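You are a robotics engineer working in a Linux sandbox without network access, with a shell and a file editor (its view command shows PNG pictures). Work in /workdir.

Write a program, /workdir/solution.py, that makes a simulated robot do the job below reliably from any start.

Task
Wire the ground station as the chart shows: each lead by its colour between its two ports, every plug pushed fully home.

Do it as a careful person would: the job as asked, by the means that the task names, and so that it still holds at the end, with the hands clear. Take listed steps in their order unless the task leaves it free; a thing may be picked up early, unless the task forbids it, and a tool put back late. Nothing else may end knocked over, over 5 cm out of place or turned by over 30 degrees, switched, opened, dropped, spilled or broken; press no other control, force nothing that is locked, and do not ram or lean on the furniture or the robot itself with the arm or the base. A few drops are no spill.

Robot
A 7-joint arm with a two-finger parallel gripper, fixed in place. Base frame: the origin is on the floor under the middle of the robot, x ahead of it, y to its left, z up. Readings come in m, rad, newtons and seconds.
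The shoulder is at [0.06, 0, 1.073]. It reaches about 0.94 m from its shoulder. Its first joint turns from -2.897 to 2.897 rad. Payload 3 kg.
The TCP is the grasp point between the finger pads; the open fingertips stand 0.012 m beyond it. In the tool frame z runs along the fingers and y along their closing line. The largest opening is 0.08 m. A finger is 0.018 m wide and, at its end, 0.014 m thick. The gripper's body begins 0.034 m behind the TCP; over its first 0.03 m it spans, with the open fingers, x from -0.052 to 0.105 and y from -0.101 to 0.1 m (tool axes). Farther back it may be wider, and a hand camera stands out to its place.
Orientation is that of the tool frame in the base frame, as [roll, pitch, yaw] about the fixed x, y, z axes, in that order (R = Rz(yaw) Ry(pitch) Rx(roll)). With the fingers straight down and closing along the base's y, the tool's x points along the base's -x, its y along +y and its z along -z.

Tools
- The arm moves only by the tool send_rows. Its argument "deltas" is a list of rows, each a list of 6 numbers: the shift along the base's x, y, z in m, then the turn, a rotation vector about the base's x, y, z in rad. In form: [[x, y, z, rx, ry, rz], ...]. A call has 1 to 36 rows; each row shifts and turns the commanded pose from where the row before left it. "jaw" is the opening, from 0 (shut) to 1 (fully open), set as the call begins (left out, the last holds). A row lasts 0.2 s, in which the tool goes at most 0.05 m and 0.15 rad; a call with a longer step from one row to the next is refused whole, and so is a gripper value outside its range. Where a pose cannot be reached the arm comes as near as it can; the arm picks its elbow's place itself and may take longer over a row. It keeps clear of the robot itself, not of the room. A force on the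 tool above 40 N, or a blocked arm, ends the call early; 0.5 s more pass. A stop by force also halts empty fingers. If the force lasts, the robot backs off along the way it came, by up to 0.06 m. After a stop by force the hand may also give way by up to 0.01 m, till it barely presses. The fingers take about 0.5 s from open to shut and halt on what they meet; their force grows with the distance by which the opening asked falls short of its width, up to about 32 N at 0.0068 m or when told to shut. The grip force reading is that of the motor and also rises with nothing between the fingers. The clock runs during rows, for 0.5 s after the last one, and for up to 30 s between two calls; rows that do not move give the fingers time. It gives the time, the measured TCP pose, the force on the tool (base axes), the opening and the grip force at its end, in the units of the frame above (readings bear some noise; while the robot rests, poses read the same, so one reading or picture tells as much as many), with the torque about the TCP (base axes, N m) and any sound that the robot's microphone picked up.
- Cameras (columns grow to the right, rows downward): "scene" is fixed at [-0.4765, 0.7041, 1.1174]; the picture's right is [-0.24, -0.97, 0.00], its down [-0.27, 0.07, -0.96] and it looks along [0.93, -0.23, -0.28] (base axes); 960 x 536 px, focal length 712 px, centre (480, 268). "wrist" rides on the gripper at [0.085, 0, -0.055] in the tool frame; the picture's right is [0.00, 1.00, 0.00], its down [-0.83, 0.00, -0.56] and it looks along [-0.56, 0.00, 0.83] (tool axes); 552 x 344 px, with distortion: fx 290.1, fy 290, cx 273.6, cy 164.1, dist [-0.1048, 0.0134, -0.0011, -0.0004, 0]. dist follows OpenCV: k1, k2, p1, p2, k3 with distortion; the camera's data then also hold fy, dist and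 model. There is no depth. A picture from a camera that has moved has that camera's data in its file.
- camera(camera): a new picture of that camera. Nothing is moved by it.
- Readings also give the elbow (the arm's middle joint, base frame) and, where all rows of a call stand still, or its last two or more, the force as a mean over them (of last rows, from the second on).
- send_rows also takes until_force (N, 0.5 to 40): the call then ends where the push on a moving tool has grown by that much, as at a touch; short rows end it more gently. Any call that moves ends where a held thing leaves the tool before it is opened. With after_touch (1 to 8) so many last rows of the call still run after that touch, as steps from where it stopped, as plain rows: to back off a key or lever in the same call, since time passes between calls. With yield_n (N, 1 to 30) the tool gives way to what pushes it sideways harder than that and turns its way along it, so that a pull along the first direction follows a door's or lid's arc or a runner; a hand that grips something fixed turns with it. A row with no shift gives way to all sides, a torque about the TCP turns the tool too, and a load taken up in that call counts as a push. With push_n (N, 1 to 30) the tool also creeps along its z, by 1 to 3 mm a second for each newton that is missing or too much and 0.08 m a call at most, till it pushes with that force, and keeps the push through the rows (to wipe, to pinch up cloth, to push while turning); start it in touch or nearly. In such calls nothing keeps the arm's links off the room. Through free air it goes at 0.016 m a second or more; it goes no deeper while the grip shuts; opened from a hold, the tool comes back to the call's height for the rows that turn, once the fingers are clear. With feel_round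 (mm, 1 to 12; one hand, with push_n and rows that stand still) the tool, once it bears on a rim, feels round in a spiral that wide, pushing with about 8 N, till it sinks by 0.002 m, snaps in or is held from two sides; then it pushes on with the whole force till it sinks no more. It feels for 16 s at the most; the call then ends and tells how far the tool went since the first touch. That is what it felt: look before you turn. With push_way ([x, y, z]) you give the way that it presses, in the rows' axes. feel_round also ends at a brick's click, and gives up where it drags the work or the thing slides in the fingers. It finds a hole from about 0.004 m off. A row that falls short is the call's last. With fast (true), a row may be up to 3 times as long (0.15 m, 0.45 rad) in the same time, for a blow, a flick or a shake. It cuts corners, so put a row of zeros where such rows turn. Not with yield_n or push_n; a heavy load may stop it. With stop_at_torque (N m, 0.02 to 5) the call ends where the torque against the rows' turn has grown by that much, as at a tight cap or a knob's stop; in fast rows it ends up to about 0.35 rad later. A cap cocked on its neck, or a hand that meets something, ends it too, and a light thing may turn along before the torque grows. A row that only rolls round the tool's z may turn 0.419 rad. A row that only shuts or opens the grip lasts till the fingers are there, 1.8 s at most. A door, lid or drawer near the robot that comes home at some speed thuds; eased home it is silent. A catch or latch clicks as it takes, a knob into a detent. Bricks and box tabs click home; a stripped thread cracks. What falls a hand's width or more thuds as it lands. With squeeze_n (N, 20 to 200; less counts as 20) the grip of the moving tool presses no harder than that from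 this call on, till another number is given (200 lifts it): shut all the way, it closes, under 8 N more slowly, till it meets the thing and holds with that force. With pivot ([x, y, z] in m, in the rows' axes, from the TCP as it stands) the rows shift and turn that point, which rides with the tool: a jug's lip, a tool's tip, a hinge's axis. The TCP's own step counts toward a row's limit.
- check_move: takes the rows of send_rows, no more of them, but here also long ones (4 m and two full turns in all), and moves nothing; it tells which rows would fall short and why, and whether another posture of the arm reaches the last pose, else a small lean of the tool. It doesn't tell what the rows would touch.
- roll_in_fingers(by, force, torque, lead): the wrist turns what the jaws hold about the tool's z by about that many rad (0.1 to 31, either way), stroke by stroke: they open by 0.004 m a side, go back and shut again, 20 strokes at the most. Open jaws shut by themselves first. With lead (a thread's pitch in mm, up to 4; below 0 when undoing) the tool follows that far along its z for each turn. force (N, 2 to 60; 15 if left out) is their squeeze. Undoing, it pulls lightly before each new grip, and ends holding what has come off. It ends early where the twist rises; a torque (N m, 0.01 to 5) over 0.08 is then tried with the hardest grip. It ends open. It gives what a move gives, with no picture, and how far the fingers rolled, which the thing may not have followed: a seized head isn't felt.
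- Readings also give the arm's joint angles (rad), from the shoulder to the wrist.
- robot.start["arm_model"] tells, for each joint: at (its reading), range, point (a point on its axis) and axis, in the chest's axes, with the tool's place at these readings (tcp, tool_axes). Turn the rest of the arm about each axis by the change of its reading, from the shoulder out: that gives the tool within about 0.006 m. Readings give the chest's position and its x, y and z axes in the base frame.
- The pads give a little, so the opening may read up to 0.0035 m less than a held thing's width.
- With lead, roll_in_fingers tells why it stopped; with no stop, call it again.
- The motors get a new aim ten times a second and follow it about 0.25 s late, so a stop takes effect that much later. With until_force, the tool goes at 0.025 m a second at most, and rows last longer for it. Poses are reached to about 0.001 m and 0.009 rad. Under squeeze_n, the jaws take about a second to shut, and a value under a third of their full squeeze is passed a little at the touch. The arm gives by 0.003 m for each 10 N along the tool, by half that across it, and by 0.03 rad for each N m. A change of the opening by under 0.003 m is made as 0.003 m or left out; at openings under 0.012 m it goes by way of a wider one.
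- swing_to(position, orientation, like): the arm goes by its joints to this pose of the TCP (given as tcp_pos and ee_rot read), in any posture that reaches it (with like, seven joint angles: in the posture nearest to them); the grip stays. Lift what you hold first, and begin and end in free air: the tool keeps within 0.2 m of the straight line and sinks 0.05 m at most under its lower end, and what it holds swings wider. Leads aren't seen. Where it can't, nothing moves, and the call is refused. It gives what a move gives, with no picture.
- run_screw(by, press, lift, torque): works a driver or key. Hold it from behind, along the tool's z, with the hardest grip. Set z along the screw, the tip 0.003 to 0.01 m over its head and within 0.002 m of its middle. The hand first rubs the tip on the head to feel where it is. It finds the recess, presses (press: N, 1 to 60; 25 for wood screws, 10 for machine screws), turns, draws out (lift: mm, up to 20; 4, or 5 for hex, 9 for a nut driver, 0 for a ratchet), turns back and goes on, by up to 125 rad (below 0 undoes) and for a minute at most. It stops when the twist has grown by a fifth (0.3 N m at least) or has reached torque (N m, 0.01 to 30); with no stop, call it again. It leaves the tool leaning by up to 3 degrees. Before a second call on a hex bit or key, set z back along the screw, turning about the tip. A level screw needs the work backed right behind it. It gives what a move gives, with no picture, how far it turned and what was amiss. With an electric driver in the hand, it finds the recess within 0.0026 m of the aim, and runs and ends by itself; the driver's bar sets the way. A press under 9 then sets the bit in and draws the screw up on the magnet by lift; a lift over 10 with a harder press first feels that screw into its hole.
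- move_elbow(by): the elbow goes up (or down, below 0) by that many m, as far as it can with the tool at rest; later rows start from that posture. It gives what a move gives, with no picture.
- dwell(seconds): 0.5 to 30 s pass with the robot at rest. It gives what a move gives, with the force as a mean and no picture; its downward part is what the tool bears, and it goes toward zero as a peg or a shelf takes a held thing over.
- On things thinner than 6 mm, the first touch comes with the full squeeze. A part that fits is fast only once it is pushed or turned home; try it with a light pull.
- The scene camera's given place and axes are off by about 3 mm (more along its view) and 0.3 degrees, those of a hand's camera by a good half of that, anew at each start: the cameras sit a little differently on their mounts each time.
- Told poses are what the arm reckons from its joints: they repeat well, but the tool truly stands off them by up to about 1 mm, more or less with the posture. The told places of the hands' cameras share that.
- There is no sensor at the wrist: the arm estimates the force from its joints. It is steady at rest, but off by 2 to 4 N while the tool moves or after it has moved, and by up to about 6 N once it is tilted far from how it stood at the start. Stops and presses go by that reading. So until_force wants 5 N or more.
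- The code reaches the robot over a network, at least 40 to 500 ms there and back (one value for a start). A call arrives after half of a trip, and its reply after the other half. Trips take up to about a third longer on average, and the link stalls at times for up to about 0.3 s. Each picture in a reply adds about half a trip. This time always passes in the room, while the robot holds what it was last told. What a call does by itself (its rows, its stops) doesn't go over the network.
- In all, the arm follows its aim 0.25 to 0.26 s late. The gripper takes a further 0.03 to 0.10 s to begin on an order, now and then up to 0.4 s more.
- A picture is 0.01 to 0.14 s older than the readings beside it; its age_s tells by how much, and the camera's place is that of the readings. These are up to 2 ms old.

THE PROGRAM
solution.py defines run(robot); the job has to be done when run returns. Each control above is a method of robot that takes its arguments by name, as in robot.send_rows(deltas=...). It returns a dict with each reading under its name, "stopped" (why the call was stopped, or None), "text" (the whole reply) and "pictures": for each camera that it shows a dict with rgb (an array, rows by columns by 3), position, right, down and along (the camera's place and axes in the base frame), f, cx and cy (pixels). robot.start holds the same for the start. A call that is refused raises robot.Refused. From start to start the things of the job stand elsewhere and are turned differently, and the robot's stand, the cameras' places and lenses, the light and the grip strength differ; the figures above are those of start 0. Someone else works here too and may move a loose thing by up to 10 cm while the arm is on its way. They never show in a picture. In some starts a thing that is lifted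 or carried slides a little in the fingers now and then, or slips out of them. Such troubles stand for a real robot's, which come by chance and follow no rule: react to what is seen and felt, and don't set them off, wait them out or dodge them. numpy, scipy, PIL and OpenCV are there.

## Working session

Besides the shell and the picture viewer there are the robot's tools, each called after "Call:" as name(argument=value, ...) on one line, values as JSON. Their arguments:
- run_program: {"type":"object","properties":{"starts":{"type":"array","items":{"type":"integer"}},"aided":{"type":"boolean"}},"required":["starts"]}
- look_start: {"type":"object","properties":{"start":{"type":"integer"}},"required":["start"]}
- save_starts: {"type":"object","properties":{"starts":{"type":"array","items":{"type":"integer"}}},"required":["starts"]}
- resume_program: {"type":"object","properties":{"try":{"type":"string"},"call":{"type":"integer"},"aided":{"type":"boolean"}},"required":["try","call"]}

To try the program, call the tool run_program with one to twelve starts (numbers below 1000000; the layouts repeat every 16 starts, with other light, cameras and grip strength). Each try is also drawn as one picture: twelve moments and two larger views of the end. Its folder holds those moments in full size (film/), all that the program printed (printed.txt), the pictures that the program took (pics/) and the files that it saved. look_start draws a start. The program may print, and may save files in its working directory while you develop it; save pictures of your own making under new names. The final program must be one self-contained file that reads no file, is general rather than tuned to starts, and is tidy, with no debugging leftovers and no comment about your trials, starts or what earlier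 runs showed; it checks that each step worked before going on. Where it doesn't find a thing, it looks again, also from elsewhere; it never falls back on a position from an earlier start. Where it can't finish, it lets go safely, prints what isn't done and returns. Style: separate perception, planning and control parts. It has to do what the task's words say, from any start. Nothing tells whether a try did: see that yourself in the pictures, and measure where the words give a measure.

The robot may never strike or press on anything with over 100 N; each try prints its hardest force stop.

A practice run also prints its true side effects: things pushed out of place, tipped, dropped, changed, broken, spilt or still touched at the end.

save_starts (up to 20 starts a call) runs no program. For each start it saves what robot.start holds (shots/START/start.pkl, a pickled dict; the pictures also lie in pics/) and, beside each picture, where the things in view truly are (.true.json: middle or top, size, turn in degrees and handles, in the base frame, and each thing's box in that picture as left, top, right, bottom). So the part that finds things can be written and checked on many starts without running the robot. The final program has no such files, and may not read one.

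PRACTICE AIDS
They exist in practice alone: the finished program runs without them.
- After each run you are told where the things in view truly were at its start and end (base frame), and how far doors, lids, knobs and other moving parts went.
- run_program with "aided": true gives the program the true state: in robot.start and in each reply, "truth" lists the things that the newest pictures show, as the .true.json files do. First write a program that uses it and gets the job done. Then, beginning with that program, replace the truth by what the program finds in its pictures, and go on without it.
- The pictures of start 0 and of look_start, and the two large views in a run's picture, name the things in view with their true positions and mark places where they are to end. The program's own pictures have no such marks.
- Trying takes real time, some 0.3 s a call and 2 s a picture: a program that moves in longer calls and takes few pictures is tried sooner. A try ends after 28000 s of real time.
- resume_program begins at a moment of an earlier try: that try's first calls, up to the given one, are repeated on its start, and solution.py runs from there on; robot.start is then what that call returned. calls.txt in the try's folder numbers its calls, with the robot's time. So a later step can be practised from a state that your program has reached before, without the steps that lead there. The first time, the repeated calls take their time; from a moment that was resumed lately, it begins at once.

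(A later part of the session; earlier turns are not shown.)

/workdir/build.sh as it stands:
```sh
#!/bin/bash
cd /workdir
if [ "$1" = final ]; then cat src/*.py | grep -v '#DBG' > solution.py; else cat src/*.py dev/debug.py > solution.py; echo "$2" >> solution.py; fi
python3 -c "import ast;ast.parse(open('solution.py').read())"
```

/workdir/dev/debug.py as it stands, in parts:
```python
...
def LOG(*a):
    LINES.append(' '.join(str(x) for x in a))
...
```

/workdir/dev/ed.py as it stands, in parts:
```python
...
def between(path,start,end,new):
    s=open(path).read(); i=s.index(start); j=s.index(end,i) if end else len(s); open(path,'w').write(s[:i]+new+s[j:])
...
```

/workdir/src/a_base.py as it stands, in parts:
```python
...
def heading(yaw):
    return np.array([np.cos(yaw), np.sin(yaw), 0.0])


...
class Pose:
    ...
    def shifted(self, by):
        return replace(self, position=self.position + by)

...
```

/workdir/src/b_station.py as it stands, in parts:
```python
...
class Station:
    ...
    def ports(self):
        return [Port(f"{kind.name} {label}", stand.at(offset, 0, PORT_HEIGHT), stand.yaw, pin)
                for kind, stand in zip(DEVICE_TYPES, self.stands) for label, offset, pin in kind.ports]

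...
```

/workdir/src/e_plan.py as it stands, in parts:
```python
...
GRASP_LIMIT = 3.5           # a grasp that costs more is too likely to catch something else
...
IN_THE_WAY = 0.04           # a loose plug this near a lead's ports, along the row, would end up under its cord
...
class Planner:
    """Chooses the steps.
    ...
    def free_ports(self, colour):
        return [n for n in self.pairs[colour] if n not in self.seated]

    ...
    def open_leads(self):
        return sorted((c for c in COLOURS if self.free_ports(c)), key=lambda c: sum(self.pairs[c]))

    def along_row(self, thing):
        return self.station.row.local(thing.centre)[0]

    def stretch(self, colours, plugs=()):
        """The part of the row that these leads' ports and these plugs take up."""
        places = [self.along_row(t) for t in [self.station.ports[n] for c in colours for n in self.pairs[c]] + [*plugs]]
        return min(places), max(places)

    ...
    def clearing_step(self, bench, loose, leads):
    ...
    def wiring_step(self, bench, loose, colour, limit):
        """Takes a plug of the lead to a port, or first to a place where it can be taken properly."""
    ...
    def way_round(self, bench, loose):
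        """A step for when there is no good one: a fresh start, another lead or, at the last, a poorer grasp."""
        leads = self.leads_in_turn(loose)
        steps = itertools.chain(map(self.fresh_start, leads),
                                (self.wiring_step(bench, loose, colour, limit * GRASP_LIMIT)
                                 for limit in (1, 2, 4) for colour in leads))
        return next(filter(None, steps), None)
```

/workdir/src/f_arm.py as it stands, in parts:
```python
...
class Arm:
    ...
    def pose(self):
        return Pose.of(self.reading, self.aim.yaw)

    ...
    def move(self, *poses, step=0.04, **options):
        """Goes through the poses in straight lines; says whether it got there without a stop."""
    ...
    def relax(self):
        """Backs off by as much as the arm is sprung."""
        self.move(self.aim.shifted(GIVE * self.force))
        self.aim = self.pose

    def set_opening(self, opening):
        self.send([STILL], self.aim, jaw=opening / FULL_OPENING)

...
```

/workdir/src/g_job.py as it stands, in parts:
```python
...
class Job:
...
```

```bash
cd /workdir; cat src/d_leads.py; cat dev/debug.py; cat dev/brief.sh dev/ed.py dev/ins.py dev/pick.py; ls; ls runs tries 2>/dev/null | tail -30
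```

```text
# ======================================================================================
# Perception: the leads
# ======================================================================================

@dataclass(frozen=True)
class Plug:
    """A plug by the middle of its grip; yaw and pitch give the way that its pin points."""
    colour: str
    centre: np.ndarray
    yaw: float
    pitch: float = 0.0
    roll: float = 0.0
    match: float = 0.0      # how well its outline covers what the pictures show, up to 1
    seat: Port = None

    @cached_property
    def axes(self):
        return Rotation.from_euler("ZYX", [self.yaw, -self.pitch, self.roll]).as_matrix()

    def along(self, distance):
        return self.centre + distance * self.axes[:, 0]

    @classmethod
    def seated(cls, colour, port):
        return cls(colour, port.centre - heading(port.yaw) * BODY_LENGTH / 2, port.yaw, seat=port)


def plug_parts():
    """Grip and cone, then the rooms that pin and cord may take, as the corners of convex pieces in the plug's axes."""
    half, flat, back = BODY_WIDTH / 2, BODY_WIDTH / 2 - 0.0015, -BODY_LENGTH / 2
    section = [(a * p, b * q) for a in (-1, 1) for b in (-1, 1) for p, q in ((half, flat), (flat, half))]
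    angles = np.arange(12) * np.pi / 6

    def ring(x, radius):
        return [(x, radius * np.cos(a), radius * np.sin(a)) for a in angles]

    tail = back - RELIEF_LENGTH
    return [np.array([(x, y, z) for x in (back, -back) for y, z in section]),
            np.array(ring(back, 0.0044) + ring(tail, 0.003)),
            np.array(ring(-back + 0.001, 0.003) + ring(-back + VIDEO_PIN, 0.003)),
            np.array(ring(tail, 0.003) + ring(tail - 0.012, 0.006))]


GRIP, CONE, PIN_ROOM, CORD_ROOM = plug_parts()


class Sight:
    """A wrist view sorted by colour: a share per lead colour, the bare wood, and what hides the bench."""

    def __init__(self, view, station, seated=()):
        self.view = view
        self.fingers = finger_mask(view)
        cases = [np.zeros_like(self.fingers) for _ in DEVICE_TYPES]
        for mask, kind, stand in zip(cases, DEVICE_TYPES, station.stands):
            corners = box_corners((-kind.width / 2, -kind.depth, 0), (kind.width / 2, 0, CASE_HEIGHT))
            paint_hull(mask, view, stand.at(*corners.T))
        receiver, hub, every_case = (cv2.dilate(m, np.ones((3, 3))) > 0 for m in (*cases[:2], np.max(cases, 0)))
        plugged = np.zeros_like(self.fingers)
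        for plug, part in itertools.product(seated, (GRIP, CONE)):
            paint_hull(plugged, view, plug.centre + 1.15 * part @ plug.axes.T)
        self.cases = every_case
        self.hidden = every_case | (self.fingers > 0) | (plugged > 0)
        self.lookalikes = {"blue": receiver, "red": hub, "white": every_case}
        colour = log_colour(cv2.GaussianBlur(view.rgb.astype(np.float32), (0, 0), 0.6))
        woody = (abs(colour[..., 0] - 0.26) < 0.2) & (abs(colour[..., 1] - 0.42) < 0.2) & ~self.hidden
        wood = np.median(colour[woody], 0) if woody.sum() > 500 else np.array([0.25, 0.38, 4.8], np.float32)
        redness, yellowness, brightness = np.moveaxis(colour - wood, 2, 0)
        self.wood = (abs(redness) < 0.16) & (abs(yellowness - 1.3 * redness) < 0.16) & ~self.hidden
        weight = self.wood.astype(np.float32)
        light = cv2.blur(weight * brightness, (41, 41)) / (cv2.blur(weight, (41, 41)) + 0.02)
        coolness = -(redness + yellowness) / 2
        blue = ramp(coolness, 0.38, 0.56) * ramp(-yellowness, 0.3, 0.45)
        green = ramp(-redness, 0.2, 0.5) * ramp(yellowness - 0.5 * redness, 0.0, 0.2)
        tinted = cv2.dilate(np.maximum(blue, green), np.ones((3, 3)))
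        self.shares = {
            "red": ramp(redness - 0.4 * yellowness, 0.25, 0.6), "green": green, "blue": blue,
            "yellow": ramp(yellowness - 1.5 * redness, 0.2, 0.5) * ramp(yellowness, 0.1, 0.25) * (1 - tinted),
            "white": ramp(coolness, 0.07, 0.19) * ramp(brightness - light, -0.15, 0.1) * (1 - tinted)}

    def others(self, colour):
        return np.max([share for c, share in self.shares.items() if c != colour], 0)

    def telling(self, colour):
        """Where the picture tells whether the colour's lead is there: not behind fingers, leads or its like."""
        covered = (cv2.dilate(self.others(colour) * ~self.cases, np.ones((3, 3))) > 0.5) & (self.shares[colour] < 0.8)
        return ~(covered | (self.fingers > 0) | self.lookalikes.get(colour, False))


def outline_distance(view, centre, axes, pixels, parts=(GRIP, CONE)):
    """Signed distance in pixels from a plug's outline, negative inside."""
    distances = []
    for part in parts:
        corners = view.project(centre + part @ axes.T)
        hull = corners[cv2.convexHull(corners.astype(np.float32), returnPoints=False).ravel()]
        edges = np.roll(hull, -1, 0) - hull
        normals = np.column_stack([edges[:, 1], -edges[:, 0]]) / (np.linalg.norm(edges, axis=1)[:, None] + 1e-9)
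        distances.append((pixels @ normals.T - (hull * normals).sum(1)).max(1))
    return np.min(distances, 0)


def fit_outline(sights, colour, place, spread, margins):
    """Fits the numbers of place(numbers) -> (centre, axes), each near zero by its spread, to the colour seen.

    Returns the numbers and the worst overlap of outline and colour over the sights.
    """
    numbers = np.zeros(len(spread))
    known = [sight.telling(colour) for sight in sights]
    for margin in margins:
        centre, axes = place(numbers)
        patches = []
        for sight, usable in zip(sights, known):
            scale = sight.view.focal[0] / np.linalg.norm(centre - sight.view.position)
            rows, columns = np.nonzero(usable)
            pixels = np.column_stack([columns, rows]).astype(float)
            pixels = pixels[abs(pixels - sight.view.project(centre)).max(1) < 0.055 * scale]
            pixels = pixels[outline_distance(sight.view, centre, axes, pixels) < margin * scale + 1.5]
            unsure = (CORD_ROOM, PIN_ROOM) if colour == "white" else (CORD_ROOM,)
            pixels = pixels[(outline_distance(sight.view, centre, axes, pixels, unsure) > 0)
                            | (outline_distance(sight.view, centre, axes, pixels) < -1.5)]
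            seen = sight.shares[colour][pixels[:, 1].astype(int), pixels[:, 0].astype(int)]
            patches.append((sight.view, pixels, seen, max(1.5, 0.6 * margin * scale)))

        def covers(v):
            return [np.clip(0.5 - outline_distance(view, *place(v), pixels) / soft, 0, 1)
                    for view, pixels, _, soft in patches]

        def residuals(u):
            return np.concatenate([cover - patch[2] for cover, patch in zip(covers(u * spread), patches)] + [u])

        numbers = spread * least_squares(lambda u: residuals(u - 1), numbers / spread + 1, diff_step=0.01,
                                         max_nfev=12, ftol=1e-3).x - spread
    overlaps = [np.minimum(cover, seen).sum() / np.maximum(cover, seen).sum() if cover.sum() > 40 else 0.0
                for cover, (_, _, seen, _) in zip(covers(numbers), patches)]
    return numbers, min(overlaps)


def fit_plug(sights, plug, spread=(0.01, 0.01, 0.0002, 0.5, 0.001, 0.001)):
    """The plug's place, yaw, pitch and roll refined on the sights; by default it only slides and turns."""
    def moved(v):
        return Plug(plug.colour, plug.centre + v[:3], plug.yaw + v[3], plug.pitch + v[4], plug.roll + v[5])

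    numbers, match = fit_outline(sights, plug.colour, lambda v: (moved(v).centre, moved(v).axes), np.array(spread),
                                 (0.006, 0.002))
    return replace(moved(numbers), match=match)


def fit_lying_plug(sights, plug, bench_z):
    """The plug flat on the bench, unless the sights together show that it lies on something."""
    flat = fit_plug(sights, Plug(plug.colour, np.append(plug.centre[:2], bench_z + BODY_WIDTH / 2), plug.yaw))
    if flat.match > 0.82 or len(sights) < 2:
        return flat
    raised = fit_plug(sights, plug, (0.01, 0.01, 0.003, 0.5, 0.04, 0.04))
    return raised if raised.match > flat.match + 0.06 and raised.centre[2] > flat.centre[2] else flat


def stand_out(sight, plug):
    """How far a plug in a port stands out from home, and how well that agrees with the sight."""
    numbers, match = fit_outline([sight], plug.colour, lambda v: (plug.along(-v[0]) + plug.axes[:, 1] * v[1], plug.axes),
                                 np.array([0.004, 0.0005]), (0.008, 0.003))
    return numbers[0], match


def plug_kernels(cell):
    """Filters that answer to a plug seen from above, one for each of 24 headings in the map's plane."""
    ticks = np.arange(-14, 15) * cell
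    right, out = np.meshgrid(ticks, ticks)
    kernels = {}
    for angle in np.arange(24) * np.pi / 12:
        x, y = -right * np.sin(angle) - out * np.cos(angle), abs(right * np.cos(angle) - out * np.sin(angle))
        body, cone = (abs(x) < 0.013) & (y < 0.0062), (x < -0.015) & (x > -0.025) & (y < 0.003)
        beside = (abs(x) < 0.024) & (y > 0.0095) & (y < 0.0135)
        front = (x > 0.017) & (x < 0.025) & (y < 0.004)
        kernels[angle] = (0.85 * body / body.sum() + 0.15 * cone / cone.sum()
                          - 0.4 * beside / beside.sum() - 0.25 * front / front.sum()).astype(np.float32)
    return kernels


class BenchMap:
    """The bench before the row, seen from above and pieced together from several sights."""
    CELL, LEFT = 0.002, -0.30

    def __init__(self, sights, station):
        self.sights, self.row = sights, station.row
        right, out = np.meshgrid(np.arange(self.LEFT, 0.80, self.CELL), np.arange(0, 0.44, self.CELL))
        low, high = self.row.at(right, out, 0.003), self.row.at(right, out, 0.011)
        nearest = np.full(right.shape, np.inf)
        self.shares = {colour: np.zeros(right.shape, np.float32) for colour in COLOURS}
        self.solids = {colour: np.zeros(right.shape, np.float32) for colour in COLOURS}
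        self.wood = np.zeros(right.shape, bool)
        for sight in sights:
            view = sight.view
            distance = np.linalg.norm(low - view.position, axis=2)
            use = (view.sample((~sight.hidden).astype(np.float32), low) > 0.99) & (distance < nearest)
            nearest[use] = distance[use]
            self.wood[use] = view.sample(sight.wood.astype(np.float32), low)[use] > 0.5
            for colour, share in sight.shares.items():
                below = view.sample(share, low)
                self.shares[colour][use] = below[use]
                self.solids[colour][use] = np.minimum(below, view.sample(share, high))[use]
        wood = cv2.morphologyEx(self.wood.astype(np.uint8), cv2.MORPH_OPEN, np.ones((5, 5)))
        self.top = cv2.morphologyEx(wood, cv2.MORPH_CLOSE, np.ones((25, 25))).astype(np.float32)
        near_top = cv2.dilate(self.top, np.ones((5, 5)))
        self.shares["white"] *= near_top
        self.solids["white"] *= near_top

    def value(self, image, points):
        """The map image at the places under the points; zero off the map."""
        local = self.row.local(np.asarray(points))
        cells = ((local[..., :2] - (self.LEFT, 0)) / self.CELL).reshape(1, -1, 2).astype(np.float32)
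        return cv2.remap(image, cells[..., 0], cells[..., 1], cv2.INTER_LINEAR).reshape(local.shape[:-1])

    def others(self, colour):
        return np.max([share for c, share in self.shares.items() if c != colour], 0)

    def occupied(self, colour, own_weight):
        """Where there is no bare bench, the colour's own lead counting only by its weight."""
        own = cv2.dilate(self.shares[colour], np.ones((3, 3))) > 0.5
        return np.maximum(np.where(own, own_weight, ~self.wood), self.others(colour)).astype(np.float32)

    def touches_others(self, colour):
        """Whether the colour's lead lies on, under or against another one; specks such as pins don't count."""
        leads = {}
        for c, share in self.shares.items():
            _, labels, stats, _ = cv2.connectedComponentsWithStats((share > 0.7).astype(np.uint8))
            leads[c] = ((labels > 0) & (stats[labels, cv2.CC_STAT_AREA] > 25)).astype(np.uint8)
        return bool((cv2.dilate(leads.pop(colour), np.ones((5, 5))) & np.max(list(leads.values()), 0)).any())

    def sights_of(self, point):
        """The sights that show the point's surroundings, the nearest first."""
        showing = [s for s in self.sights if s.view.shows(point, 12)
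                   and not s.view.sample(s.fingers, point[None, None], cv2.INTER_NEAREST).any()]
        return sorted(showing, key=lambda s: np.linalg.norm(s.view.position - point))

    def shows_empty(self, port, colour):
        """Whether the port is in plain sight without a plug of the colour in it."""
        disc = Stand(port.centre, port.yaw).at(*np.moveaxis(lattice((-0.004, 0, -0.004), (0.004, 0, 0.004), 0.001), 1, 0))
        sights = self.sights_of(port.centre)[:1]
        return any(s.view.sample(np.maximum(s.shares[colour], s.others(colour)), disc[None]).mean() < 0.5 for s in sights)

    def clutter_round(self, plug):
        """A function that tells for points how much of any lead lies there, the plug itself left out."""
        sight = (self.sights_of(plug.centre) or self.sights)[0]
        own = np.zeros_like(sight.fingers)
        for part in (GRIP, CONE, PIN_ROOM):
            paint_hull(own, sight.view, plug.centre + part @ plug.axes.T)
        own = cv2.dilate(own, np.ones((5, 5))) > 0
        others = np.max([s * ~own if c in (plug.colour, "white") else s for c, s in sight.shares.items()], 0)
        others = (ramp(others, 0.35, 0.7) * ~sight.hidden).astype(np.float32)
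        return lambda points: sight.view.sample(others, points[None])[0]

    def find_plugs(self, colour, count):
        """Up to count loose plugs of the colour, the clearest first."""
        evidence = np.maximum(self.solids[colour], 0.35 * self.others(colour))
        kernels = plug_kernels(self.CELL)
        answers = np.array([cv2.filter2D(evidence, -1, k, borderType=cv2.BORDER_CONSTANT) for k in kernels.values()])
        best, plugs = answers.max(0), []
        for _ in range(count + 2 if count else 0):
            j, i = np.unravel_index(best.argmax(), best.shape)
            if best[j, i] < 0.4:
                break
            centre = self.row.at(self.LEFT + i * self.CELL, j * self.CELL, BODY_WIDTH / 2)
            yaw = self.row.yaw + list(kernels)[answers[:, j, i].argmax()]
            cv2.circle(best, (int(i), int(j)), 6, 0, -1)
            sights = self.sights_of(centre)[:2]
            if sights and all(np.linalg.norm(centre - p.along(-0.005)) > 0.02 or p.match < 0.6 for p in plugs):
                plugs.append(max((fit_lying_plug(sights, Plug(colour, centre, yaw + flip), self.row.origin[2])
                                  for flip in (0, np.pi)), key=self.likelihood))
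        kept = []
        for plug in sorted(plugs, key=self.likelihood, reverse=True):
            if plug.match > 0.5 and all(np.linalg.norm(plug.centre - p.centre) > 0.012 for p in kept):
                kept.append(plug)
        return kept[:count]

    def likelihood(self, plug):
        """The plug's match, raised where a cord leads on from its cone; that tells its front from its back."""
        yaws = plug.yaw + np.radians(np.arange(-40, 41, 4))
        rays = np.multiply.outer(np.arange(0.004, 0.03, 0.002), np.array([heading(yaw) for yaw in yaws]))
        evidence = np.maximum(self.shares[plug.colour], 0.5 * self.others(plug.colour))
        return plug.match + 0.2 * self.value(evidence, plug.along(-BODY_LENGTH / 2 - RELIEF_LENGTH) - rays).mean(0).max()


@dataclass(frozen=True)
class Hold:
    """How a plug sits in the fingers: its middle from the TCP in the hand's axes, and its pitch in them."""
    colour: str
    offset: np.ndarray
    pitch: float

    @classmethod
    def taken(cls, plug, pose):
        """The hold that comes of shutting the fingers at the pose: they centre the plug and turn it square."""
        forward, _, up = plug.axes[:, 0] @ pose.axes
        return cls(plug.colour, (plug.centre - pose.position) @ pose.axes * (1, 0, 1), np.arctan2(up, forward))

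import pickle, traceback
TRUTH, PICS, MAPS, STATE, LINES = [], [], [], {}, []
def LOG(*a):
    LINES.append(' '.join(str(x) for x in a))
def SHOW(st,p):
    l=st.row.local(p.centre)*1e3
    return f"({l[0]:.0f},{l[1]:.0f} y{np.degrees(wrap(p.yaw-st.row.yaw)):.0f}"+(f" z{l[2]:.0f} p{np.degrees(p.pitch):.0f}" if l[2]>7.3 else "")+f" m{p.match*100:.0f})"
def VERSUS(colour,centre,axes):
    T=[t for t in TRUTH if t['name']==colour+' plug']
    if not T: return ''
    mid=centre+axes[:,0]*(0.001 if colour in('white','yellow') else -0.001)
    t=min(T,key=lambda t:np.linalg.norm(t['centre']-mid)); yaw=np.arctan2(axes[1,0],axes[0,0])
    e=Stand(np.array(t['centre']),yaw).local(mid)*1e3
    return f"[err r{e[0]:.1f} o{e[1]:.1f} u{e[2]:.1f} yaw{np.degrees(wrap(yaw-np.radians(t['yaw']+90))):.0f} pitch{np.degrees(np.arcsin(axes[2,0])):.1f} true tilt{t['tilt']}]"
def HOLD(h,pose):
    return f'{(h.offset*1e3).round(1)} {np.degrees(h.pitch):.0f}'
_run=run
def run(robot):
    try:
        _run(robot)
    except Exception:
        LOG(traceback.format_exc()); print(traceback.format_exc()[-500:])
    job=STATE.pop('job')
    print('seated',job.planner and len(job.planner.seated),'t',job.arm.reading['time_s'],'surveys',len(MAPS))
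    open('log.txt','w').write('\n'.join(LINES)+'\n')
    pickle.dump(dict(STATE,pics=PICS),open('state.pkl','wb'))
    ims=[]
    for M in MAPS:
        right,out=np.meshgrid(np.arange(-0.3,0.68,0.0022),np.arange(-0.03,0.39,0.0022)); P=M.row.at(right,out,0.003)
        im=np.zeros(P.shape,np.uint8); near=np.full(right.shape,9.)
        for s in M.sights:
            d=np.linalg.norm(P-s.view.position,axis=2); use=(s.view.sample((1-s.fingers).astype(np.float32),P)>0.99)&(d<near)
            im[use]=s.view.sample(s.view.rgb,P)[use]; near[use]=d[use]
        cv2.putText(im,str(len(ims)),(5,20),0,0.7,(255,0,255),2); ims.append(im)
    if ims:
        ims+=[0*ims[0]]*(-len(ims)%4)
        cv2.imwrite('maps.png',np.vstack([np.hstack(ims[k:k+4]) for k in range(0,len(ims),4)])[...,::-1])
#!/bin/bash
# one line per step
python3 - "$@" <<'PY'
import sys,re
for run in sys.argv[1:]:
    print('#',run); cur=''
    for l in open(f'/workdir/runs/{run}/log.txt'):
        l=l.strip()
        if l.startswith('=='): print(cur); cur='m'+l.split()[2]+f' {l.count("(")}/{l.split()[3]}'; hand=False
        elif l.startswith('choices'):
            m=re.search(r"\('(\w+)', (-?\d+), (\w+), ([\d.]+), ([\d.]+)\)",l); cur+=' '+(f'{m[1]}@{m[2]}>{m[3]} c{m[5]}' if m else 'none')
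        elif l.startswith('grasp') and 'cord' in l: cur+=' CORD'
        elif l.startswith('hold'):
            m=re.search(r'err (r\S+ o\S+ u\S+) yaw(\S+) pitch(\S+) true tilt(\d+)',l)
            if m: cur+=f' [{m[1]} dp{abs(float(m[3]))-(90-int(m[4])):.0f}]'
        elif l.startswith('seen'): cur+=' '+l
        elif l.startswith('send'):
            if 'feel_round' in l: cur+=' feel'
            elif 'push_n' in l: cur+=' p'+re.search(r"'push_n': (\d+)",l)[1]
            if 'snap' in l: cur+='*'
            if 'thud' in l: cur+=' THUD'
            if ' pop' in l: cur+=' POP'
            if 'SHORT' in l: cur+=' SHORT'
            if 'stopped' in l and 'push_n' not in l and "'until_force': 7" not in l: cur+=' STOP('+l.split('stopped')[1][10:40]+')'
        elif l.startswith('done'): cur+=' '+('OK' if 'True' in l else 'FAIL')+' g'+str(round(float(l.split()[-1])*1e3,1))
        elif l.startswith('insp'): cur+=' '+l[5:]
        elif l.startswith(('MISS','REFUSED','NOTE','Trace','insp')): cur+=' '+l
    print(cur)
PY
def sub(path,a,b,count=1):
    s=open(path).read(); assert s.count(a)>=1,(path,a[:60]); open(path,'w').write(s.replace(a,b,count))
def between(path,start,end,new):
    s=open(path).read(); i=s.index(start); j=s.index(end,i) if end else len(s); open(path,'w').write(s[:i]+new+s[j:])
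A,B,C,D,E,F,G=['/workdir/src/'+n+'.py' for n in 'a_base b_station c_chart d_leads e_plan f_arm g_job'.split()]
import sys,re
for run in sys.argv[1:]:
    print('#',run); cur=None
    for l in open(f'/workdir/runs/{run}/log.txt'):
        l=l.strip()
        if l.startswith('choices'): m=re.search(r"\('(\w+)', (-?\d+), (\w+),",l); name=m[1][0]+m[3]; cur=None
        elif l.startswith('hold'):
            m=re.search(r'err (r\S+ o\S+ u\S+) yaw(\S+) pitch(\S+) true tilt(\d+)',l)
            cur=name+(f' [{m[1]} y{m[2]} dp{abs(float(m[3]))-(90-int(m[4])):.0f}]' if m else ''); last=None
        elif cur and l.startswith('at'):
            v=' '.join(re.match(r'at \[([^\]]*)\]',l)[1].split())
            if v!=last and pend is not None: cur+=f' {pend}({v})'; pend=None
            last=v
        elif l.startswith('send'):
            pend='feel a'+re.search(r'\] (\S+) F',l)[1] if 'feel_round' in l else 'p'+re.search(r"'push_n': (\d+)",l)[1] if 'push_n' in l else ''
            if 'snap' in l: pend+='*'
        elif cur and l.startswith('done'): print(cur,'' if 'True' in l else 'FAIL'); cur=None
import sys
from PIL import Image
tiles=[]
for arg in sys.argv[1:]:
    run,ms=arg.split(':'); im=Image.open(f'/workdir/runs/{run}/maps.png'); w=im.width//4; h=191
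    for m in eval('['+ms+']'): tiles.append(im.crop(((m%4)*w,(m//4)*h,(m%4+1)*w,(m//4+1)*h)))
M=Image.new('RGB',(4*w,h*((len(tiles)+3)//4)))
for k,t in enumerate(tiles): M.paste(t,((k%4)*w,(k//4)*h))
M.save('/tmp/m.png')
build.sh
dev
old
pics
runs
shots
solution.py
src
start0
010_start11
010_start14
010_start3
010_start5
010_start6
010_start9
011_start9
012_start9
013_start112
013_start114
013_start116
013_start117
013_start118
013_start119
013_start120
013_start121
013_start122
013_start124
013_start125
013_start126
014_start118
014_start124
015_start129
015_start131
015_start136
015_start137
015_start139
015_start141
015_start142
015_start143
```

```bash
cd /workdir; cat src/b_station.py src/c_chart.py
```

```text
# ======================================================================================
# Perception: the station
# ======================================================================================

@dataclass(frozen=True)
class Port:
    name: str
    centre: np.ndarray
    yaw: float
    pin: float


@dataclass
class Station:
    """The four devices, each as the frame at the foot of its face's middle."""
    stands: list

    @classmethod
    def in_row(cls, row):
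        return cls([Stand(row.at(kind.middle, 0, 0), row.yaw) for kind in DEVICE_TYPES])

    @property
    def bench_z(self):
        return self.stands[0].origin[2]

    @cached_property
    def ports(self):
        return [Port(f"{kind.name} {label}", stand.at(offset, 0, PORT_HEIGHT), stand.yaw, pin)
                for kind, stand in zip(DEVICE_TYPES, self.stands) for label, offset, pin in kind.ports]

    @cached_property
    def row(self):
        first, last = self.ports[0].centre, self.ports[-1].centre
        ahead = np.cross(UP, last - first)
        return Stand(first - PORT_HEIGHT * UP, np.arctan2(ahead[1], ahead[0]))


def case_masks(rgb):
    """Where the picture is blue, red and dark grey, with the lettering closed over."""
    smooth = cv2.medianBlur(rgb, 5).astype(np.float32) + 4
    r, g, b = np.moveaxis(smooth, 2, 0)
    masks = ((b > 1.5 * r) & (b > 1.15 * g), (r > 1.9 * g) & (g < 1.3 * b),
             (smooth.max(2) < 1.35 * smooth.min(2)) & (g < 130))
    return np.dstack([cv2.morphologyEx(m.astype(np.uint8), cv2.MORPH_CLOSE, np.ones((9, 9))) for m in masks])


def row_template():
    """Footprint samples (right, ahead, shade, weight) about the hub's middle: cases count, their rims count against."""
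    samples = []
    for kind in DEVICE_TYPES:
        for right, ahead in itertools.product(np.arange(-0.08, 0.081, 0.008), np.arange(-0.012, 0.1, 0.008)):
            if abs(right) < kind.width / 2 + 0.012 and ahead < kind.depth + 0.012:
                inside = abs(right) < kind.width / 2 and 0 < ahead < kind.depth
                samples.append((kind.middle - DEVICE_TYPES[1].middle + right, ahead - 0.04, kind.shade,
                                1.0 if inside else -0.7))
    return np.array(samples)


def find_row(view):
    """The row of devices, to a centimetre or two, from any picture that shows it; None if it isn't there."""
    cell = 0.004
    ticks = np.arange(-1.2, 1.2, cell)
    x, y = np.meshgrid(ticks, ticks)
    masks = case_masks(view.rgb)
    footprint = np.minimum.reduce([view.sample(masks, np.dstack([x, y, np.full_like(x, USUAL_BENCH_Z + h)]),
                                               cv2.INTER_NEAREST) for h in (0.004, 0.035, 0.064)])
    footprint = cv2.GaussianBlur(footprint.astype(np.float32), (0, 0), 1.5)
    right, ahead, shade, weight = row_template().T
    shift_x, shift_y = (s.reshape(-1, 1) for s in np.meshgrid(np.arange(-8, 9), np.arange(-8, 9)))
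    red = cv2.blur(footprint[..., 1], (19, 19))
    best_score, best = 0.25, None
    for _ in range(3):
        j, i = np.unravel_index(red.argmax(), red.shape)
        red[max(j - 30, 0):j + 30, max(i - 30, 0):i + 30] = 0
        for yaw in np.radians(np.arange(-180, 180, 2)):
            cols = i + shift_x + np.rint((right * np.sin(yaw) + ahead * np.cos(yaw)) / cell).astype(int)
            rows = j + shift_y + np.rint((ahead * np.sin(yaw) - right * np.cos(yaw)) / cell).astype(int)
            found = footprint[rows.clip(0, len(ticks) - 1), cols.clip(0, len(ticks) - 1), shade.astype(int)]
            scores = found @ weight / (weight > 0).sum()
            k = scores.argmax()
            if scores[k] > best_score:
                hub = np.array([ticks[i] + shift_x[k, 0] * cell, ticks[j] + shift_y[k, 0] * cell, USUAL_BENCH_Z])
                best_score, best = scores[k], Stand(Stand(hub, yaw).at(-DEVICE_TYPES[1].middle, 0.04, 0), yaw)
    return best


def ring_response(view, stand, right, reach, step):
    """How like a port's rings the face looks, within reach of a place on it; rows run downward."""
    half = int(0.009 / step)
    ticks = np.arange(-half, half + 1) * step
    radius = np.hypot(*np.meshgrid(ticks, ticks))
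    rings = np.exp(-((radius - 0.00725) / 0.0009) ** 2) + 0.4 * np.exp(-((radius - 0.003) / 0.0009) ** 2)
    span = half + int(reach / step)
    across, down = np.meshgrid(np.arange(-span, span + 1) * step, np.arange(-span, span + 1) * step)
    patch = view.sample(view.rgb[..., 1].astype(np.float32), stand.at(right + across, 0, PORT_HEIGHT - down),
                        cv2.INTER_CUBIC)
    return cv2.matchTemplate(patch, rings.astype(np.float32), cv2.TM_CCOEFF_NORMED)


def response_peak(response, step):
    """The best match as (score, shift to the right, shift upward)."""
    _, score, _, (col, row) = cv2.minMaxLoc(response)
    return score, (col - (response.shape[1] - 1) / 2) * step, ((response.shape[0] - 1) / 2 - row) * step


def place_devices(view, row):
    """The devices by their patterns of rings in a picture of the whole row; a faint one goes by the others."""
    shifts, step = {}, 0.0005
    for kind in DEVICE_TYPES:
        best_score = 0.42
        for out in np.arange(-0.02, 0.021, 0.008):
            stand = Stand(row.at(kind.middle, out, 0), row.yaw)
            response = np.mean([ring_response(view, stand, offset, 0.02, step) for _, offset, _ in kind.ports], 0)
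            score, right, up = response_peak(response[len(response) // 2 - 12:len(response) // 2 + 13], step)
            if score > best_score:
                middle = view.on_level(view.project(stand.at(right, 0, PORT_HEIGHT + up)), row.origin[2] + PORT_HEIGHT)
                best_score, shifts[kind.middle] = score, middle - row.at(kind.middle, 0, PORT_HEIGHT)
    if len(shifts) < 2:
        return Station.in_row(row)
    slope, base = np.polyfit(list(shifts), list(shifts.values()), 1)
    origins = [row.at(k.middle, 0, 0) + shifts.get(k.middle, base + slope * k.middle) for k in DEVICE_TYPES]
    yaw = Station([Stand(origin, row.yaw) for origin in origins]).row.yaw
    return Station([Stand(origin, yaw) for origin in origins])


def sight_rings(view, station, reach):
    """The pixel of every port's rings that the view shows whole, by the port's number."""
    sightings, step = {}, 0.0001
    hidden = cv2.dilate(finger_mask(view), np.ones((3, 3)))
    for number, port in enumerate(station.ports):
        face = Stand(port.centre - PORT_HEIGHT * UP, port.yaw)
        corners = face.at(np.array([-0.008, 0.008, 0.008, -0.008]), 0, PORT_HEIGHT + np.array([-0.008, -0.008, 0.008, 0.008]))
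        to_port = port.centre - view.position
        if (unit(to_port) @ face.ahead < 0.5 or np.linalg.norm(to_port) > 0.5
                or not all(view.shows(c, 4) for c in corners) or view.sample(hidden, corners[None]).any()):
            continue
        score, right, up = response_peak(ring_response(view, face, 0, reach, step), step)
        if score > 0.6 and max(abs(right), abs(up)) < reach - 2 * step:
            sightings[number] = view.project(face.at(right, 0, PORT_HEIGHT + up))
    return sightings


def pad_seams(view):
    """The ends of the four edges, two on each finger, where the black pad meets the grey finger."""
    pose, opening = view.hand
    rear = [(-0.0092, opening / 2 + 0.0094, up) for up in (-0.007, 0.005)]
    top = [(forward, opening / 2 + 0.0071, 0.0077) for forward in (-0.005, 0.005)]
    return pose.position + np.vstack([[rear, top], np.array([rear, top]) * (1, -1, 1)]) @ pose.axes.T


def sight_seams(view):
    """Each pad seam as a pixel on it and its normal in the picture."""
    grey, steps = view.rgb.astype(np.float32).mean(2), np.arange(-18, 18, 0.1)
    seams = []
    for start, end in view.project(pad_seams(view)):
        normal = unit(np.array([end[1] - start[1], start[0] - end[0]]))
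        normal *= np.sign(normal[0] * (start[0] - view.centre[0]))
        pixels = np.linspace(start, end, 25)[:, None] + steps[:, None] * normal
        profile = map_coordinates(grey, [pixels[..., 1], pixels[..., 0]], order=1).mean(0)
        seams.append(((start + end) / 2 + steps[gaussian_filter1d(profile, 8, order=1).argmax()] * normal, normal))
    return np.array(seams)


def adjust(views, station, mount, reach):
    """Fits the devices, the bench's height and the wrist camera's mount to the rings and fingers in raw views.

    Returns the station, the mount and how often each port was seen.
    """
    sightings = [sight_rings(view.corrected(mount), station, reach) for view in views]
    on_seams, normals = np.median([sight_seams(view.corrected(mount)) for view in views], 0).swapaxes(0, 1)

    def unpack(v):
        stands = [Stand(np.array([x, y, v[6]]), yaw) for x, y, yaw in v[7:19].reshape(4, 3)]
        return Station(stands), v[:6], v[19:].reshape(-1, 3)

    def residuals(v):
        fitted, fitted_mount, arm_errors = unpack(v)
        centres = np.array([port.centre for port in fitted.ports])
        seams = views[0].corrected(fitted_mount).project(pad_seams(views[0]).mean(1))
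        parts = [fitted_mount[:3] / 0.002, fitted_mount[3:] / 0.004, arm_errors.ravel() / 0.0004,
                 wrap(v[9:19:3] - fitted.row.yaw) / 0.03, ((seams - on_seams) * normals).sum(1) / 0.4]
        for view, seen, error in zip(views, sightings, arm_errors):
            if seen:
                pixels = view.corrected(fitted_mount).project(centres[list(seen)] - error)
                parts.append((pixels - np.array(list(seen.values()))).ravel() / 0.2)
        return np.concatenate(parts)

    first = np.concatenate([mount, [station.bench_z]] + [[*s.origin[:2], s.yaw] for s in station.stands]
                           + [np.zeros(3 * len(views))])
    fit = least_squares(residuals, first, loss="soft_l1", f_scale=2.0, x_scale=0.001, max_nfev=30)
    fitted, fitted_mount, _ = unpack(fit.x)
    return fitted, fitted_mount, [sum(n in seen for seen in sightings) for n in range(len(station.ports))]


def finger_mask(view):
    """Where the fingers stand in a wrist picture."""
    mask = np.zeros(view.rgb.shape[:2], np.uint8)
    pose, opening = view.hand
    sections = ((-0.0100, 0.0, 0.0150), (0.008, 0.0, 0.0165), (0.009, 0.007, 0.018), (0.040, 0.018, 0.042))
    for side, pair in itertools.product((-1, 1), zip(sections, sections[1:])):
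        corners = np.array([(forward, side * (opening / 2 + left), up)
                            for up, inner, outer in pair for left in (inner, outer) for forward in (-0.0098, 0.0098)])
        paint_hull(mask, view, pose.position + corners @ pose.axes.T)
    return mask


# ======================================================================================
# Perception: colours and the chart
# ======================================================================================

def log_colour(rgb):
    """Redness, yellowness and brightness on a log scale, where light and colour cast only add an offset."""
    r, g, b = np.moveaxis(np.log(rgb.astype(np.float32) + 6), -1, 0)
    return np.stack([r - g, g - b, (r + g + b) / 3], -1)


def ramp(value, low, high):
    return np.clip((value - low) / (high - low), 0, 1)


def largest_blob(mask, thickness):
    mask = cv2.morphologyEx(mask.astype(np.uint8), cv2.MORPH_CLOSE, np.ones((9, 9)))
    _, labels, stats, _ = cv2.connectedComponentsWithStats(
        cv2.morphologyEx(mask, cv2.MORPH_OPEN, np.ones((thickness, thickness))))
    return labels == 1 + stats[1:, cv2.CC_STAT_AREA].argmax() if len(stats) > 1 else None


def read_chart(view, station):
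    """The colour drawn at each port, left to right; None if the picture doesn't give a sound wiring.

    The chart draws the devices as panels in the row's order, with a line running down from each port.
    """
    right, rise = np.meshgrid(np.arange(-0.08, 0.60, 0.001), np.arange(0.28, 0.06, -0.001))
    card = log_colour(view.sample(view.rgb, station.row.at(right, -0.14 - 0.42 * rise, 0.09 + 0.9 * rise),
                                  cv2.INTER_CUBIC))
    blue_panel = largest_blob(card[..., 0] + card[..., 1] < -0.45, 15)
    red_panel = largest_blob(card[..., 0] > 0.45, 15)
    if blue_panel is None or red_panel is None:
        return None
    first, width = np.flatnonzero(blue_panel.any(0))[0], red_panel.any(0).sum()
    foot = int(np.median([np.flatnonzero(column)[-1] for column in red_panel.T if column.any()]))
    for slope, drop in itertools.product((0, 0.01, -0.01, 0.02, -0.02, 0.035, -0.035), (12, 9, 15)):
        columns = np.arange(first, min(first + int(4.3 * width), card.shape[1]))
        rows = foot + drop + np.rint(slope * (columns - first - 1.5 * width)).astype(int)
        line = np.mean([card[(rows + k).clip(0, len(card) - 1), columns] for k in range(-3, 4)], 0)
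        wiring = colours_along(line - np.median(line, 0))
        if wiring and all(len({port.pin for port, c in zip(station.ports, wiring) if c == colour}) == 1
                          for colour in COLOURS):
            return wiring
    return None


def colours_along(line):
    """The ten lines that a scan across the card meets, two of each colour; None if there aren't just those."""
    redness, yellowness, brightness = cv2.GaussianBlur(line[None], (0, 0), 1.2)[0].T
    outline = np.maximum(np.roll(brightness, 5), np.roll(brightness, -5))
    signals = {"red": redness / 0.9, "green": np.minimum(-redness / 0.6, yellowness / 0.3),
               "blue": np.minimum(-redness, -yellowness) / 0.4, "yellow": (yellowness - abs(redness)) / 0.6,
               "white": np.minimum(brightness / 0.12, (brightness - outline) / 0.15)}
    taken, found = np.zeros(len(line), bool), []
    for colour, signal in signals.items():
        strengths = []
        for _ in range(3):
            k = np.where(taken, -1, signal).argmax()
            strengths.append(signal[k])
            if len(strengths) < 3:
                found.append((k, colour))
                taken[max(k - 10, 0):k + 11] = True
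        if strengths[1] < 0.3 or strengths[2] > 0.6 * strengths[1]:
            return None
    return [colour for _, colour in sorted(found)]
```

```bash
cd /workdir; python3 dev/ins.py 015_start129 015_start131 014_start118 | cut -c1-330
```

```text
# 015_start129
g0 (0.5 12.6 -0.3) (0.2 7.5 -0.2) p20*(0.3 -0.1 -0.4) (0.5 -0.1 -0.4) 
g2 (0. 11.7 -0.) (-0.3 6.6 -0.8) p20*(-0.1 -1.3 -0.7) (-0. -1.3 -0.8) 
y1 (-0.4 18.1 -0.2) (0.4 7.9 -0.7) p20*(0.4 -0.6 -0.6) (0.6 -0.6 -0.6) 
y6 (0.4 18.5 0.1) (0.1 7.5 -0.5) p20*(0.4 -1.3 -0.3) (0.4 -1.3 -0.4) 
b3 (0.2 14.7 0.7) (0.3 6.7 -0.1) p20*(0.3 -2.5 -0.4) (0.3 -2.4 -0.4) 
b5 (-0.5 13.5 -0.4) (-0. 8.9 -0.5) p20(-0.1 1.1 -0.2) (-0.1 1.8 -0.2) p30(0.1 1.2 -0.1) (0. 1.5 -0.1) p30(0.1 1. -0.) (0.1 1.4 -0.1) FAIL
b5 (-0. 15. -0.2) (-0.1 6.5 -0.9) p20*(-0. -1.4 -0.7) (0.1 -1.4 -0.9) 
w7 (0.4 18.4 -0.) (0.2 8.7 -0.4) p20*(0.3 -0.2 -0.2) (0.2 -0.1 -0.2) 
w9 (0.2 18.4 -0.2) (0. 6.7 -0.6) p20*(-0.1 -2. -0.6) (-0.2 -1.9 -0.7) 
r4 (0.2 14.5 0.1) (-0.3 7. -0.3) p20*(0. -0.3 -0.3) (0.1 -0.3 -0.4) 
r8 (-0.5 10.9 -0.1) (-0.1 7.6 -1.2) p20*(-0.1 -1.3 -1.2) 
# 015_start131
g0 (0. 12.3 -0.3) (-0.2 9. -0.8) p20*(-0.2 -0.3 -0.9) (-0.3 -0.2 -1.) 
g2 (-0.2 11.4 0.) (-0.3 7.8 -0.7) p20*(-0.4 -1.2 -0.3) (-0.4 -1.1 -0.3) 
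y1 (0.2 15.2 0.1) (-0.1 12.8 -0.5) p20(-0.3 4.6 -1.2) (-0.2 4.7 -1.3) p30*(-0.3 -2.6 -0.2) (-0.3 -2.4 -0.3) 
y6 (0.2 19.3 0.1) (-0.2 11.6 -0.7) p20*(-0.4 -0.7 -0.2) 
b3 (-0.2 11.9 -0.) (-0.1 7.1 -0.3) p20*(-0.3 -0.2 -0.4) 
b5 (-0.1 14.3 0.4) (-0.5 6.1 -0.2) p20*(-0.4 -1.9 -0.) (-0.4 -1.9 -0.1) 
w7 (-0.3 15.6 0.1) (-0.3 9.3 -2.1) p20(-0.4 5.9 -1.2) (-0.4 5.9 -1.5) p30(-0.2 3.4 -1.2) (-0.2 3.4 -1.1) p30(-0.2 3. -1.1) (-0.2 3. -1.2) FAIL
w7 (0.2 17.7 0.3) (-0.3 7.6 0.2) p20*(-0.1 -1.2 0.3) (-0.2 -1.1 0.2) 
w9 (-0.1 15.6 0.2) (-0.3 8.7 -0.9) p20*(-0.1 -1.3 -0.7) (-0.1 -1.2 -0.8) 
r8 (-0.9 11.7 -0.4) (-0.7 6.7 -0.7) p20*(-0.2 -1.1 -0.3) (-0.2 -1. -0.3) 
r4 (-0.1 12.2 0.6) (-0.3 4.5 -0.3) p20*(-0.3 -2. -0.2) (-0.3 -1.9 -0.3) 
# 014_start118
g0 (0.7 13.8 0.3) (-0.3 9.5 -1.1) p20*(-0.4 0.2 -0.6) (-0.1 0.4 -0.8) 
g2 (-0.1 13.9 -0.9) (-0.3 7.6 0.) p20*(-0.1 -1.8 0.) (-0.1 -1.8 0.1) 
y6 (-0.2 18.8 0.2) (-0.7 9.2 -0.2) p20*(-0.5 -1.3 -0.1) (-0.4 -1.2 -0.1) 
y1 (-0.4 16.1 0.4) (-0.1 5.3 -0.8) p20*(-0.1 -1. -0.9) (0. -0.9 -0.9) 
b3 (-0.1 11.2 0.1) (-0.2 8.3 0.3) p20*(-0.4 -1. 0.4) (-0.2 -1. 0.5) 
b5 (0.7 11.7 1.1) (-0.3 9.5 0.1) p20*(-0.5 0.2 0.8) (-0.3 0.4 0.7) 
w7 (0.2 15.1 -0.3) (-0.3 9.6 -0.6) p20*(-0.3 -0.8 -0.3) (-0.2 -0.7 -0.4) 
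w9 (0.2 15.9 0.1) (-0.1 7.9 -1.3) p20(-0. 4.4 -1.) (-0. 4.4 -1.1) p30(-0.2 3. -0.8) (-0.3 3.1 -0.9) p30(-0. 1.4 -0.8) (-0.1 1.4 -0.9) FAIL
w9 (0.4 18.5 -0.1) (-0.3 8.8 -0.3) p20*(-0.3 -1.2 0.) (-0.4 -1.2 0.) 
r8 (-0.3 11.8 0.4) (-0.3 6.8 0.1) p20*(-0.4 -0.7 0.1) (-0.4 -0.7 0.) 
r4 (-0.5 13.8 0.2) (-0.1 8.8 -0.5) p20*(-0.3 -1.1 -0.2) (-0.3 -1. -0.2) 
```

```bash
cd /workdir; dev/brief.sh 015_start139 015_start142 015_start131 | cut -c1-200; ls runs/015_start139
```

```text
# 015_start139

m0 10/10 blue@429>None c0.2 NOTE rest [503. 162.] HOIST
m1 10/10 red@3>None c0.1 NOTE rest [-230.  232.]
m2 10/10 red@61>None c0.1 NOTE rest [-171.  162.]
m3 10/10 white@214>None c0.9 MISS
m4 10/10 white@214>None c0.6 NOTE rest [-121.  162.] HOIST
m5 10/10 green@307>0 c2.7 MISS
m6 10/10 green@284>None c3.2 NOTE rest [225. 151.]
m7 10/10 green@229>0 c0.2 p20* OK g-0.2
m8 9/9 green@283>2 c0.3 p20* OK g-0.0
m9 8/8 yellow@324>1 c0.2 p20* OK g0.2
m10 7/7 yellow@359>6 c0.2 p20* OK g0.9
m11 6/6 blue@438>3 c0.2 p20* OK g-1.6
m12 5/5 blue@477>5 c0.2 p20* OK g-0.6
m13 4/4 white@-122>7 c0.2 NOTE HOIST [566. 109.] p20 feel p30* OK g-0.8
m14 3/3 white@547>9 c0.2 p20* OK g-0.1
m15 2/2 red@-241>8 c0.0 NOTE HOIST [330. 108.] p20* OK g0.1
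m16 1/1 red@336>4 c0.4 p20* OK g-0.9
m17 0/0 0:-0.1/93 1:-0.7/92 2:0.0/90 3:0.1/93 4:-1.8/93 5:-1.4/94 6:-1.4/89 7:-1.4/94 8:-0.7/92 9:-1.2/92
# 015_start142

m0 10/10 red@-40>None c0.1 NOTE rest [-230.  162.] HOIST
m1 10/10 white@91>None c2.7 NOTE rest [-121.  151.]
m2 10/10 white@77>None c0.2 NOTE rest [-62. 112.]
m3 10/10 green@222>0 c0.0 p20* OK g-0.5
m4 9/9 green@268>2 c0.1 p20* OK g0.1
m5 8/8 yellow@390>1 c0.0 NOTE HOIST [348. 108.] p20* OK g-0.8
m6 6/7
m7 7/7 yellow@353>6 c2.6 REFUSED 0.0121 NOTE rest [295. 150.]
m8 7/7 yellow@298>6 c0.2 p20* OK g-0.1 NOTE swing [ 0.8 -0.3  0.   2.4  0.   1.2  0. ] None
m9 6/6 blue@509>3 c0.0 p20* OK g-1.0
m10 5/5 blue@395>5 c0.1 p20* OK g-1.4
m11 4/4 white@-129>7 c0.0 NOTE HOIST [566. 108.] p20* OK g-1.4
m12 3/3 white@539>9 c0.3 p20* OK g-0.8
m13 2/2 red@-230>8 c0.0 NOTE HOIST [281. 109.] p20* OK g-0.5
m14 1/1 red@294>4 c0.2 p20* OK g-1.3
m15 0/0 0:-0.2/93 1:-0.5/92 2:-0.0/92 3:0.4/94 4:-1.9/93 5:-1.1/94 6:-1.0/88 7:-1.0/89 8:-0.5/92 9:-1.3/93
# 015_start131

m0 10/10 red@-63>None c0.0 NOTE rest [-230.  162.]
m1 10/10 red@-5>None c0.0 NOTE rest [-171.  162.]
m2 10/10 white@137>None c0.0 NOTE rest [-121.  162.] HOIST
m3 10/10 green@270>0 c0.0 NOTE HOIST [150. 108.] p20* OK g-0.2
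m4 9/9 green@155>2 c0.2 p20* OK g-1.1
m5 8/8 yellow@374>1 c0.4 p20 p30* OK g-2.4
m6 7/7 yellow@354>6 c0.2 p20* OK g-0.7
m7 6/6 blue@472>3 c0.1 p20* OK g-0.2
m8 5/5 blue@495>5 c0.4 p20* OK g-1.9
m9 4/4 white@-47>7 c0.2 NOTE HOIST [566. 108.] p20 p30 p30 FAIL g3.0 REFUSED 0.012 NOTE rest [404. 162.]
m10 4/4 white@406>None c0.2 NOTE rest [ 67. 142.]
m11 4/4 white@416>None c0.1 NOTE rest [166. 182.]
m12 4/4 white@75>7 c0.2 NOTE HOIST [566. 108.] p20* OK g-1.1
m13 3/3 white@550>9 c0.3 p20* OK g-1.2
m14 2/2 red@-226>8 c0.0 NOTE HOIST [320. 108.] p20* OK g-1.0
m15 1/1 red@326>4 c0.5 p20* OK g-1.9
m16 0/0 0:-1.0/93 1:-1.4/92 2:-0.4/92 3:-0.3/93 4:-2.5/93 5:0.4/94 6:0.3/89 7:-0.3/94 8:-0.6/92 9:-2.0/91
calls.txt
film
film.png
log.txt
maps.png
pics
printed.txt
solution.py
state.pkl
```

```bash
cd /workdir; cp -r src old/src_015; cd dev; python3 - <<'E'
from ed import *
between(E,"    def leads_in_turn(self, loose):","    def way_round(",'''    def conflicts(self, colour, loose):
        """How many other loose plugs the lead's cord would bury, and how many it would pass on its way."""
        own = [p for p in loose if p.colour == colour]
        others = np.array([self.along_row(p) for p in loose if p.colour != colour])
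        return tuple(int(((left - IN_THE_WAY / 2 < others) & (others < right + IN_THE_WAY / 2)).sum())
                     for left, right in (self.stretch([colour]), self.stretch([colour], own)))

    def leads_in_turn(self, loose):
        """The open leads: a half-wired one first, then those with the fewest conflicts."""
        return sorted(self.open_leads(), key=lambda c: (len(self.free_ports(c)), self.conflicts(c, loose)))

    def next_step(self, bench, loose):
        """The next step for the lead whose turn it is; None if there is no good one."""
        colour = self.leads_in_turn(loose)[0]
        if len(self.free_ports(colour)) == 1:
            return self.wiring_step(bench, loose, colour, GRASP_LIMIT) if self.tries[colour] < 3 else None
        clearing = self.clearing_step(bench, loose, self.open_leads())
        if clearing and (clearing.plug.colour != colour or any(self.conflicts(colour, loose))):
            return clearing
        return self.wiring_step(bench, loose, colour, GRASP_LIMIT) or clearing

''')
E
cat > force.py <<'E'

_next,_push,_carry=Planner.next_step,Job.push_home,Job.carry
FORCE=dict(fresh=0,proud=0,drop=0,dropped=0)
def next_step(self,bench,loose):
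    if len(self.free_ports('yellow'))==1 and FORCE['fresh']<2:
        FORCE['fresh']+=1; LOG('NOTE forced none'); return None
    return _next(self,bench,loose)
def push_home(self,home,port):
    if port is self.station.ports[4] and not FORCE['proud']:
        FORCE['proud']=1; LOG('NOTE forced proud')
        self.arm.move(self.arm.aim.shifted(((home.position-self.arm.pose.position)@heading(port.yaw)+0.001)*heading(port.yaw)),until_force=7)
        self.arm.relax(); return True
    return _push(self,home,port)
def carry(self,*poses):
    if len(self.planner.seated) in (1,6) and len(poses)>=3 and FORCE['dropped']!=len(self.planner.seated):
        FORCE['dropped']=len(self.planner.seated); LOG('NOTE forced drop')
        _carry(self,poses[0]); self.arm.set_opening(0.04); self.arm.set_opening(0); poses=poses[1:]
    return _carry(self,*poses)
Planner.next_step,Job.push_home,Job.carry=next_step,push_home,carry
E
cd ..; ./build.sh dev "$(cat dev/force.py)"; python3 -c "import solution"
```

```text
(no output)
```

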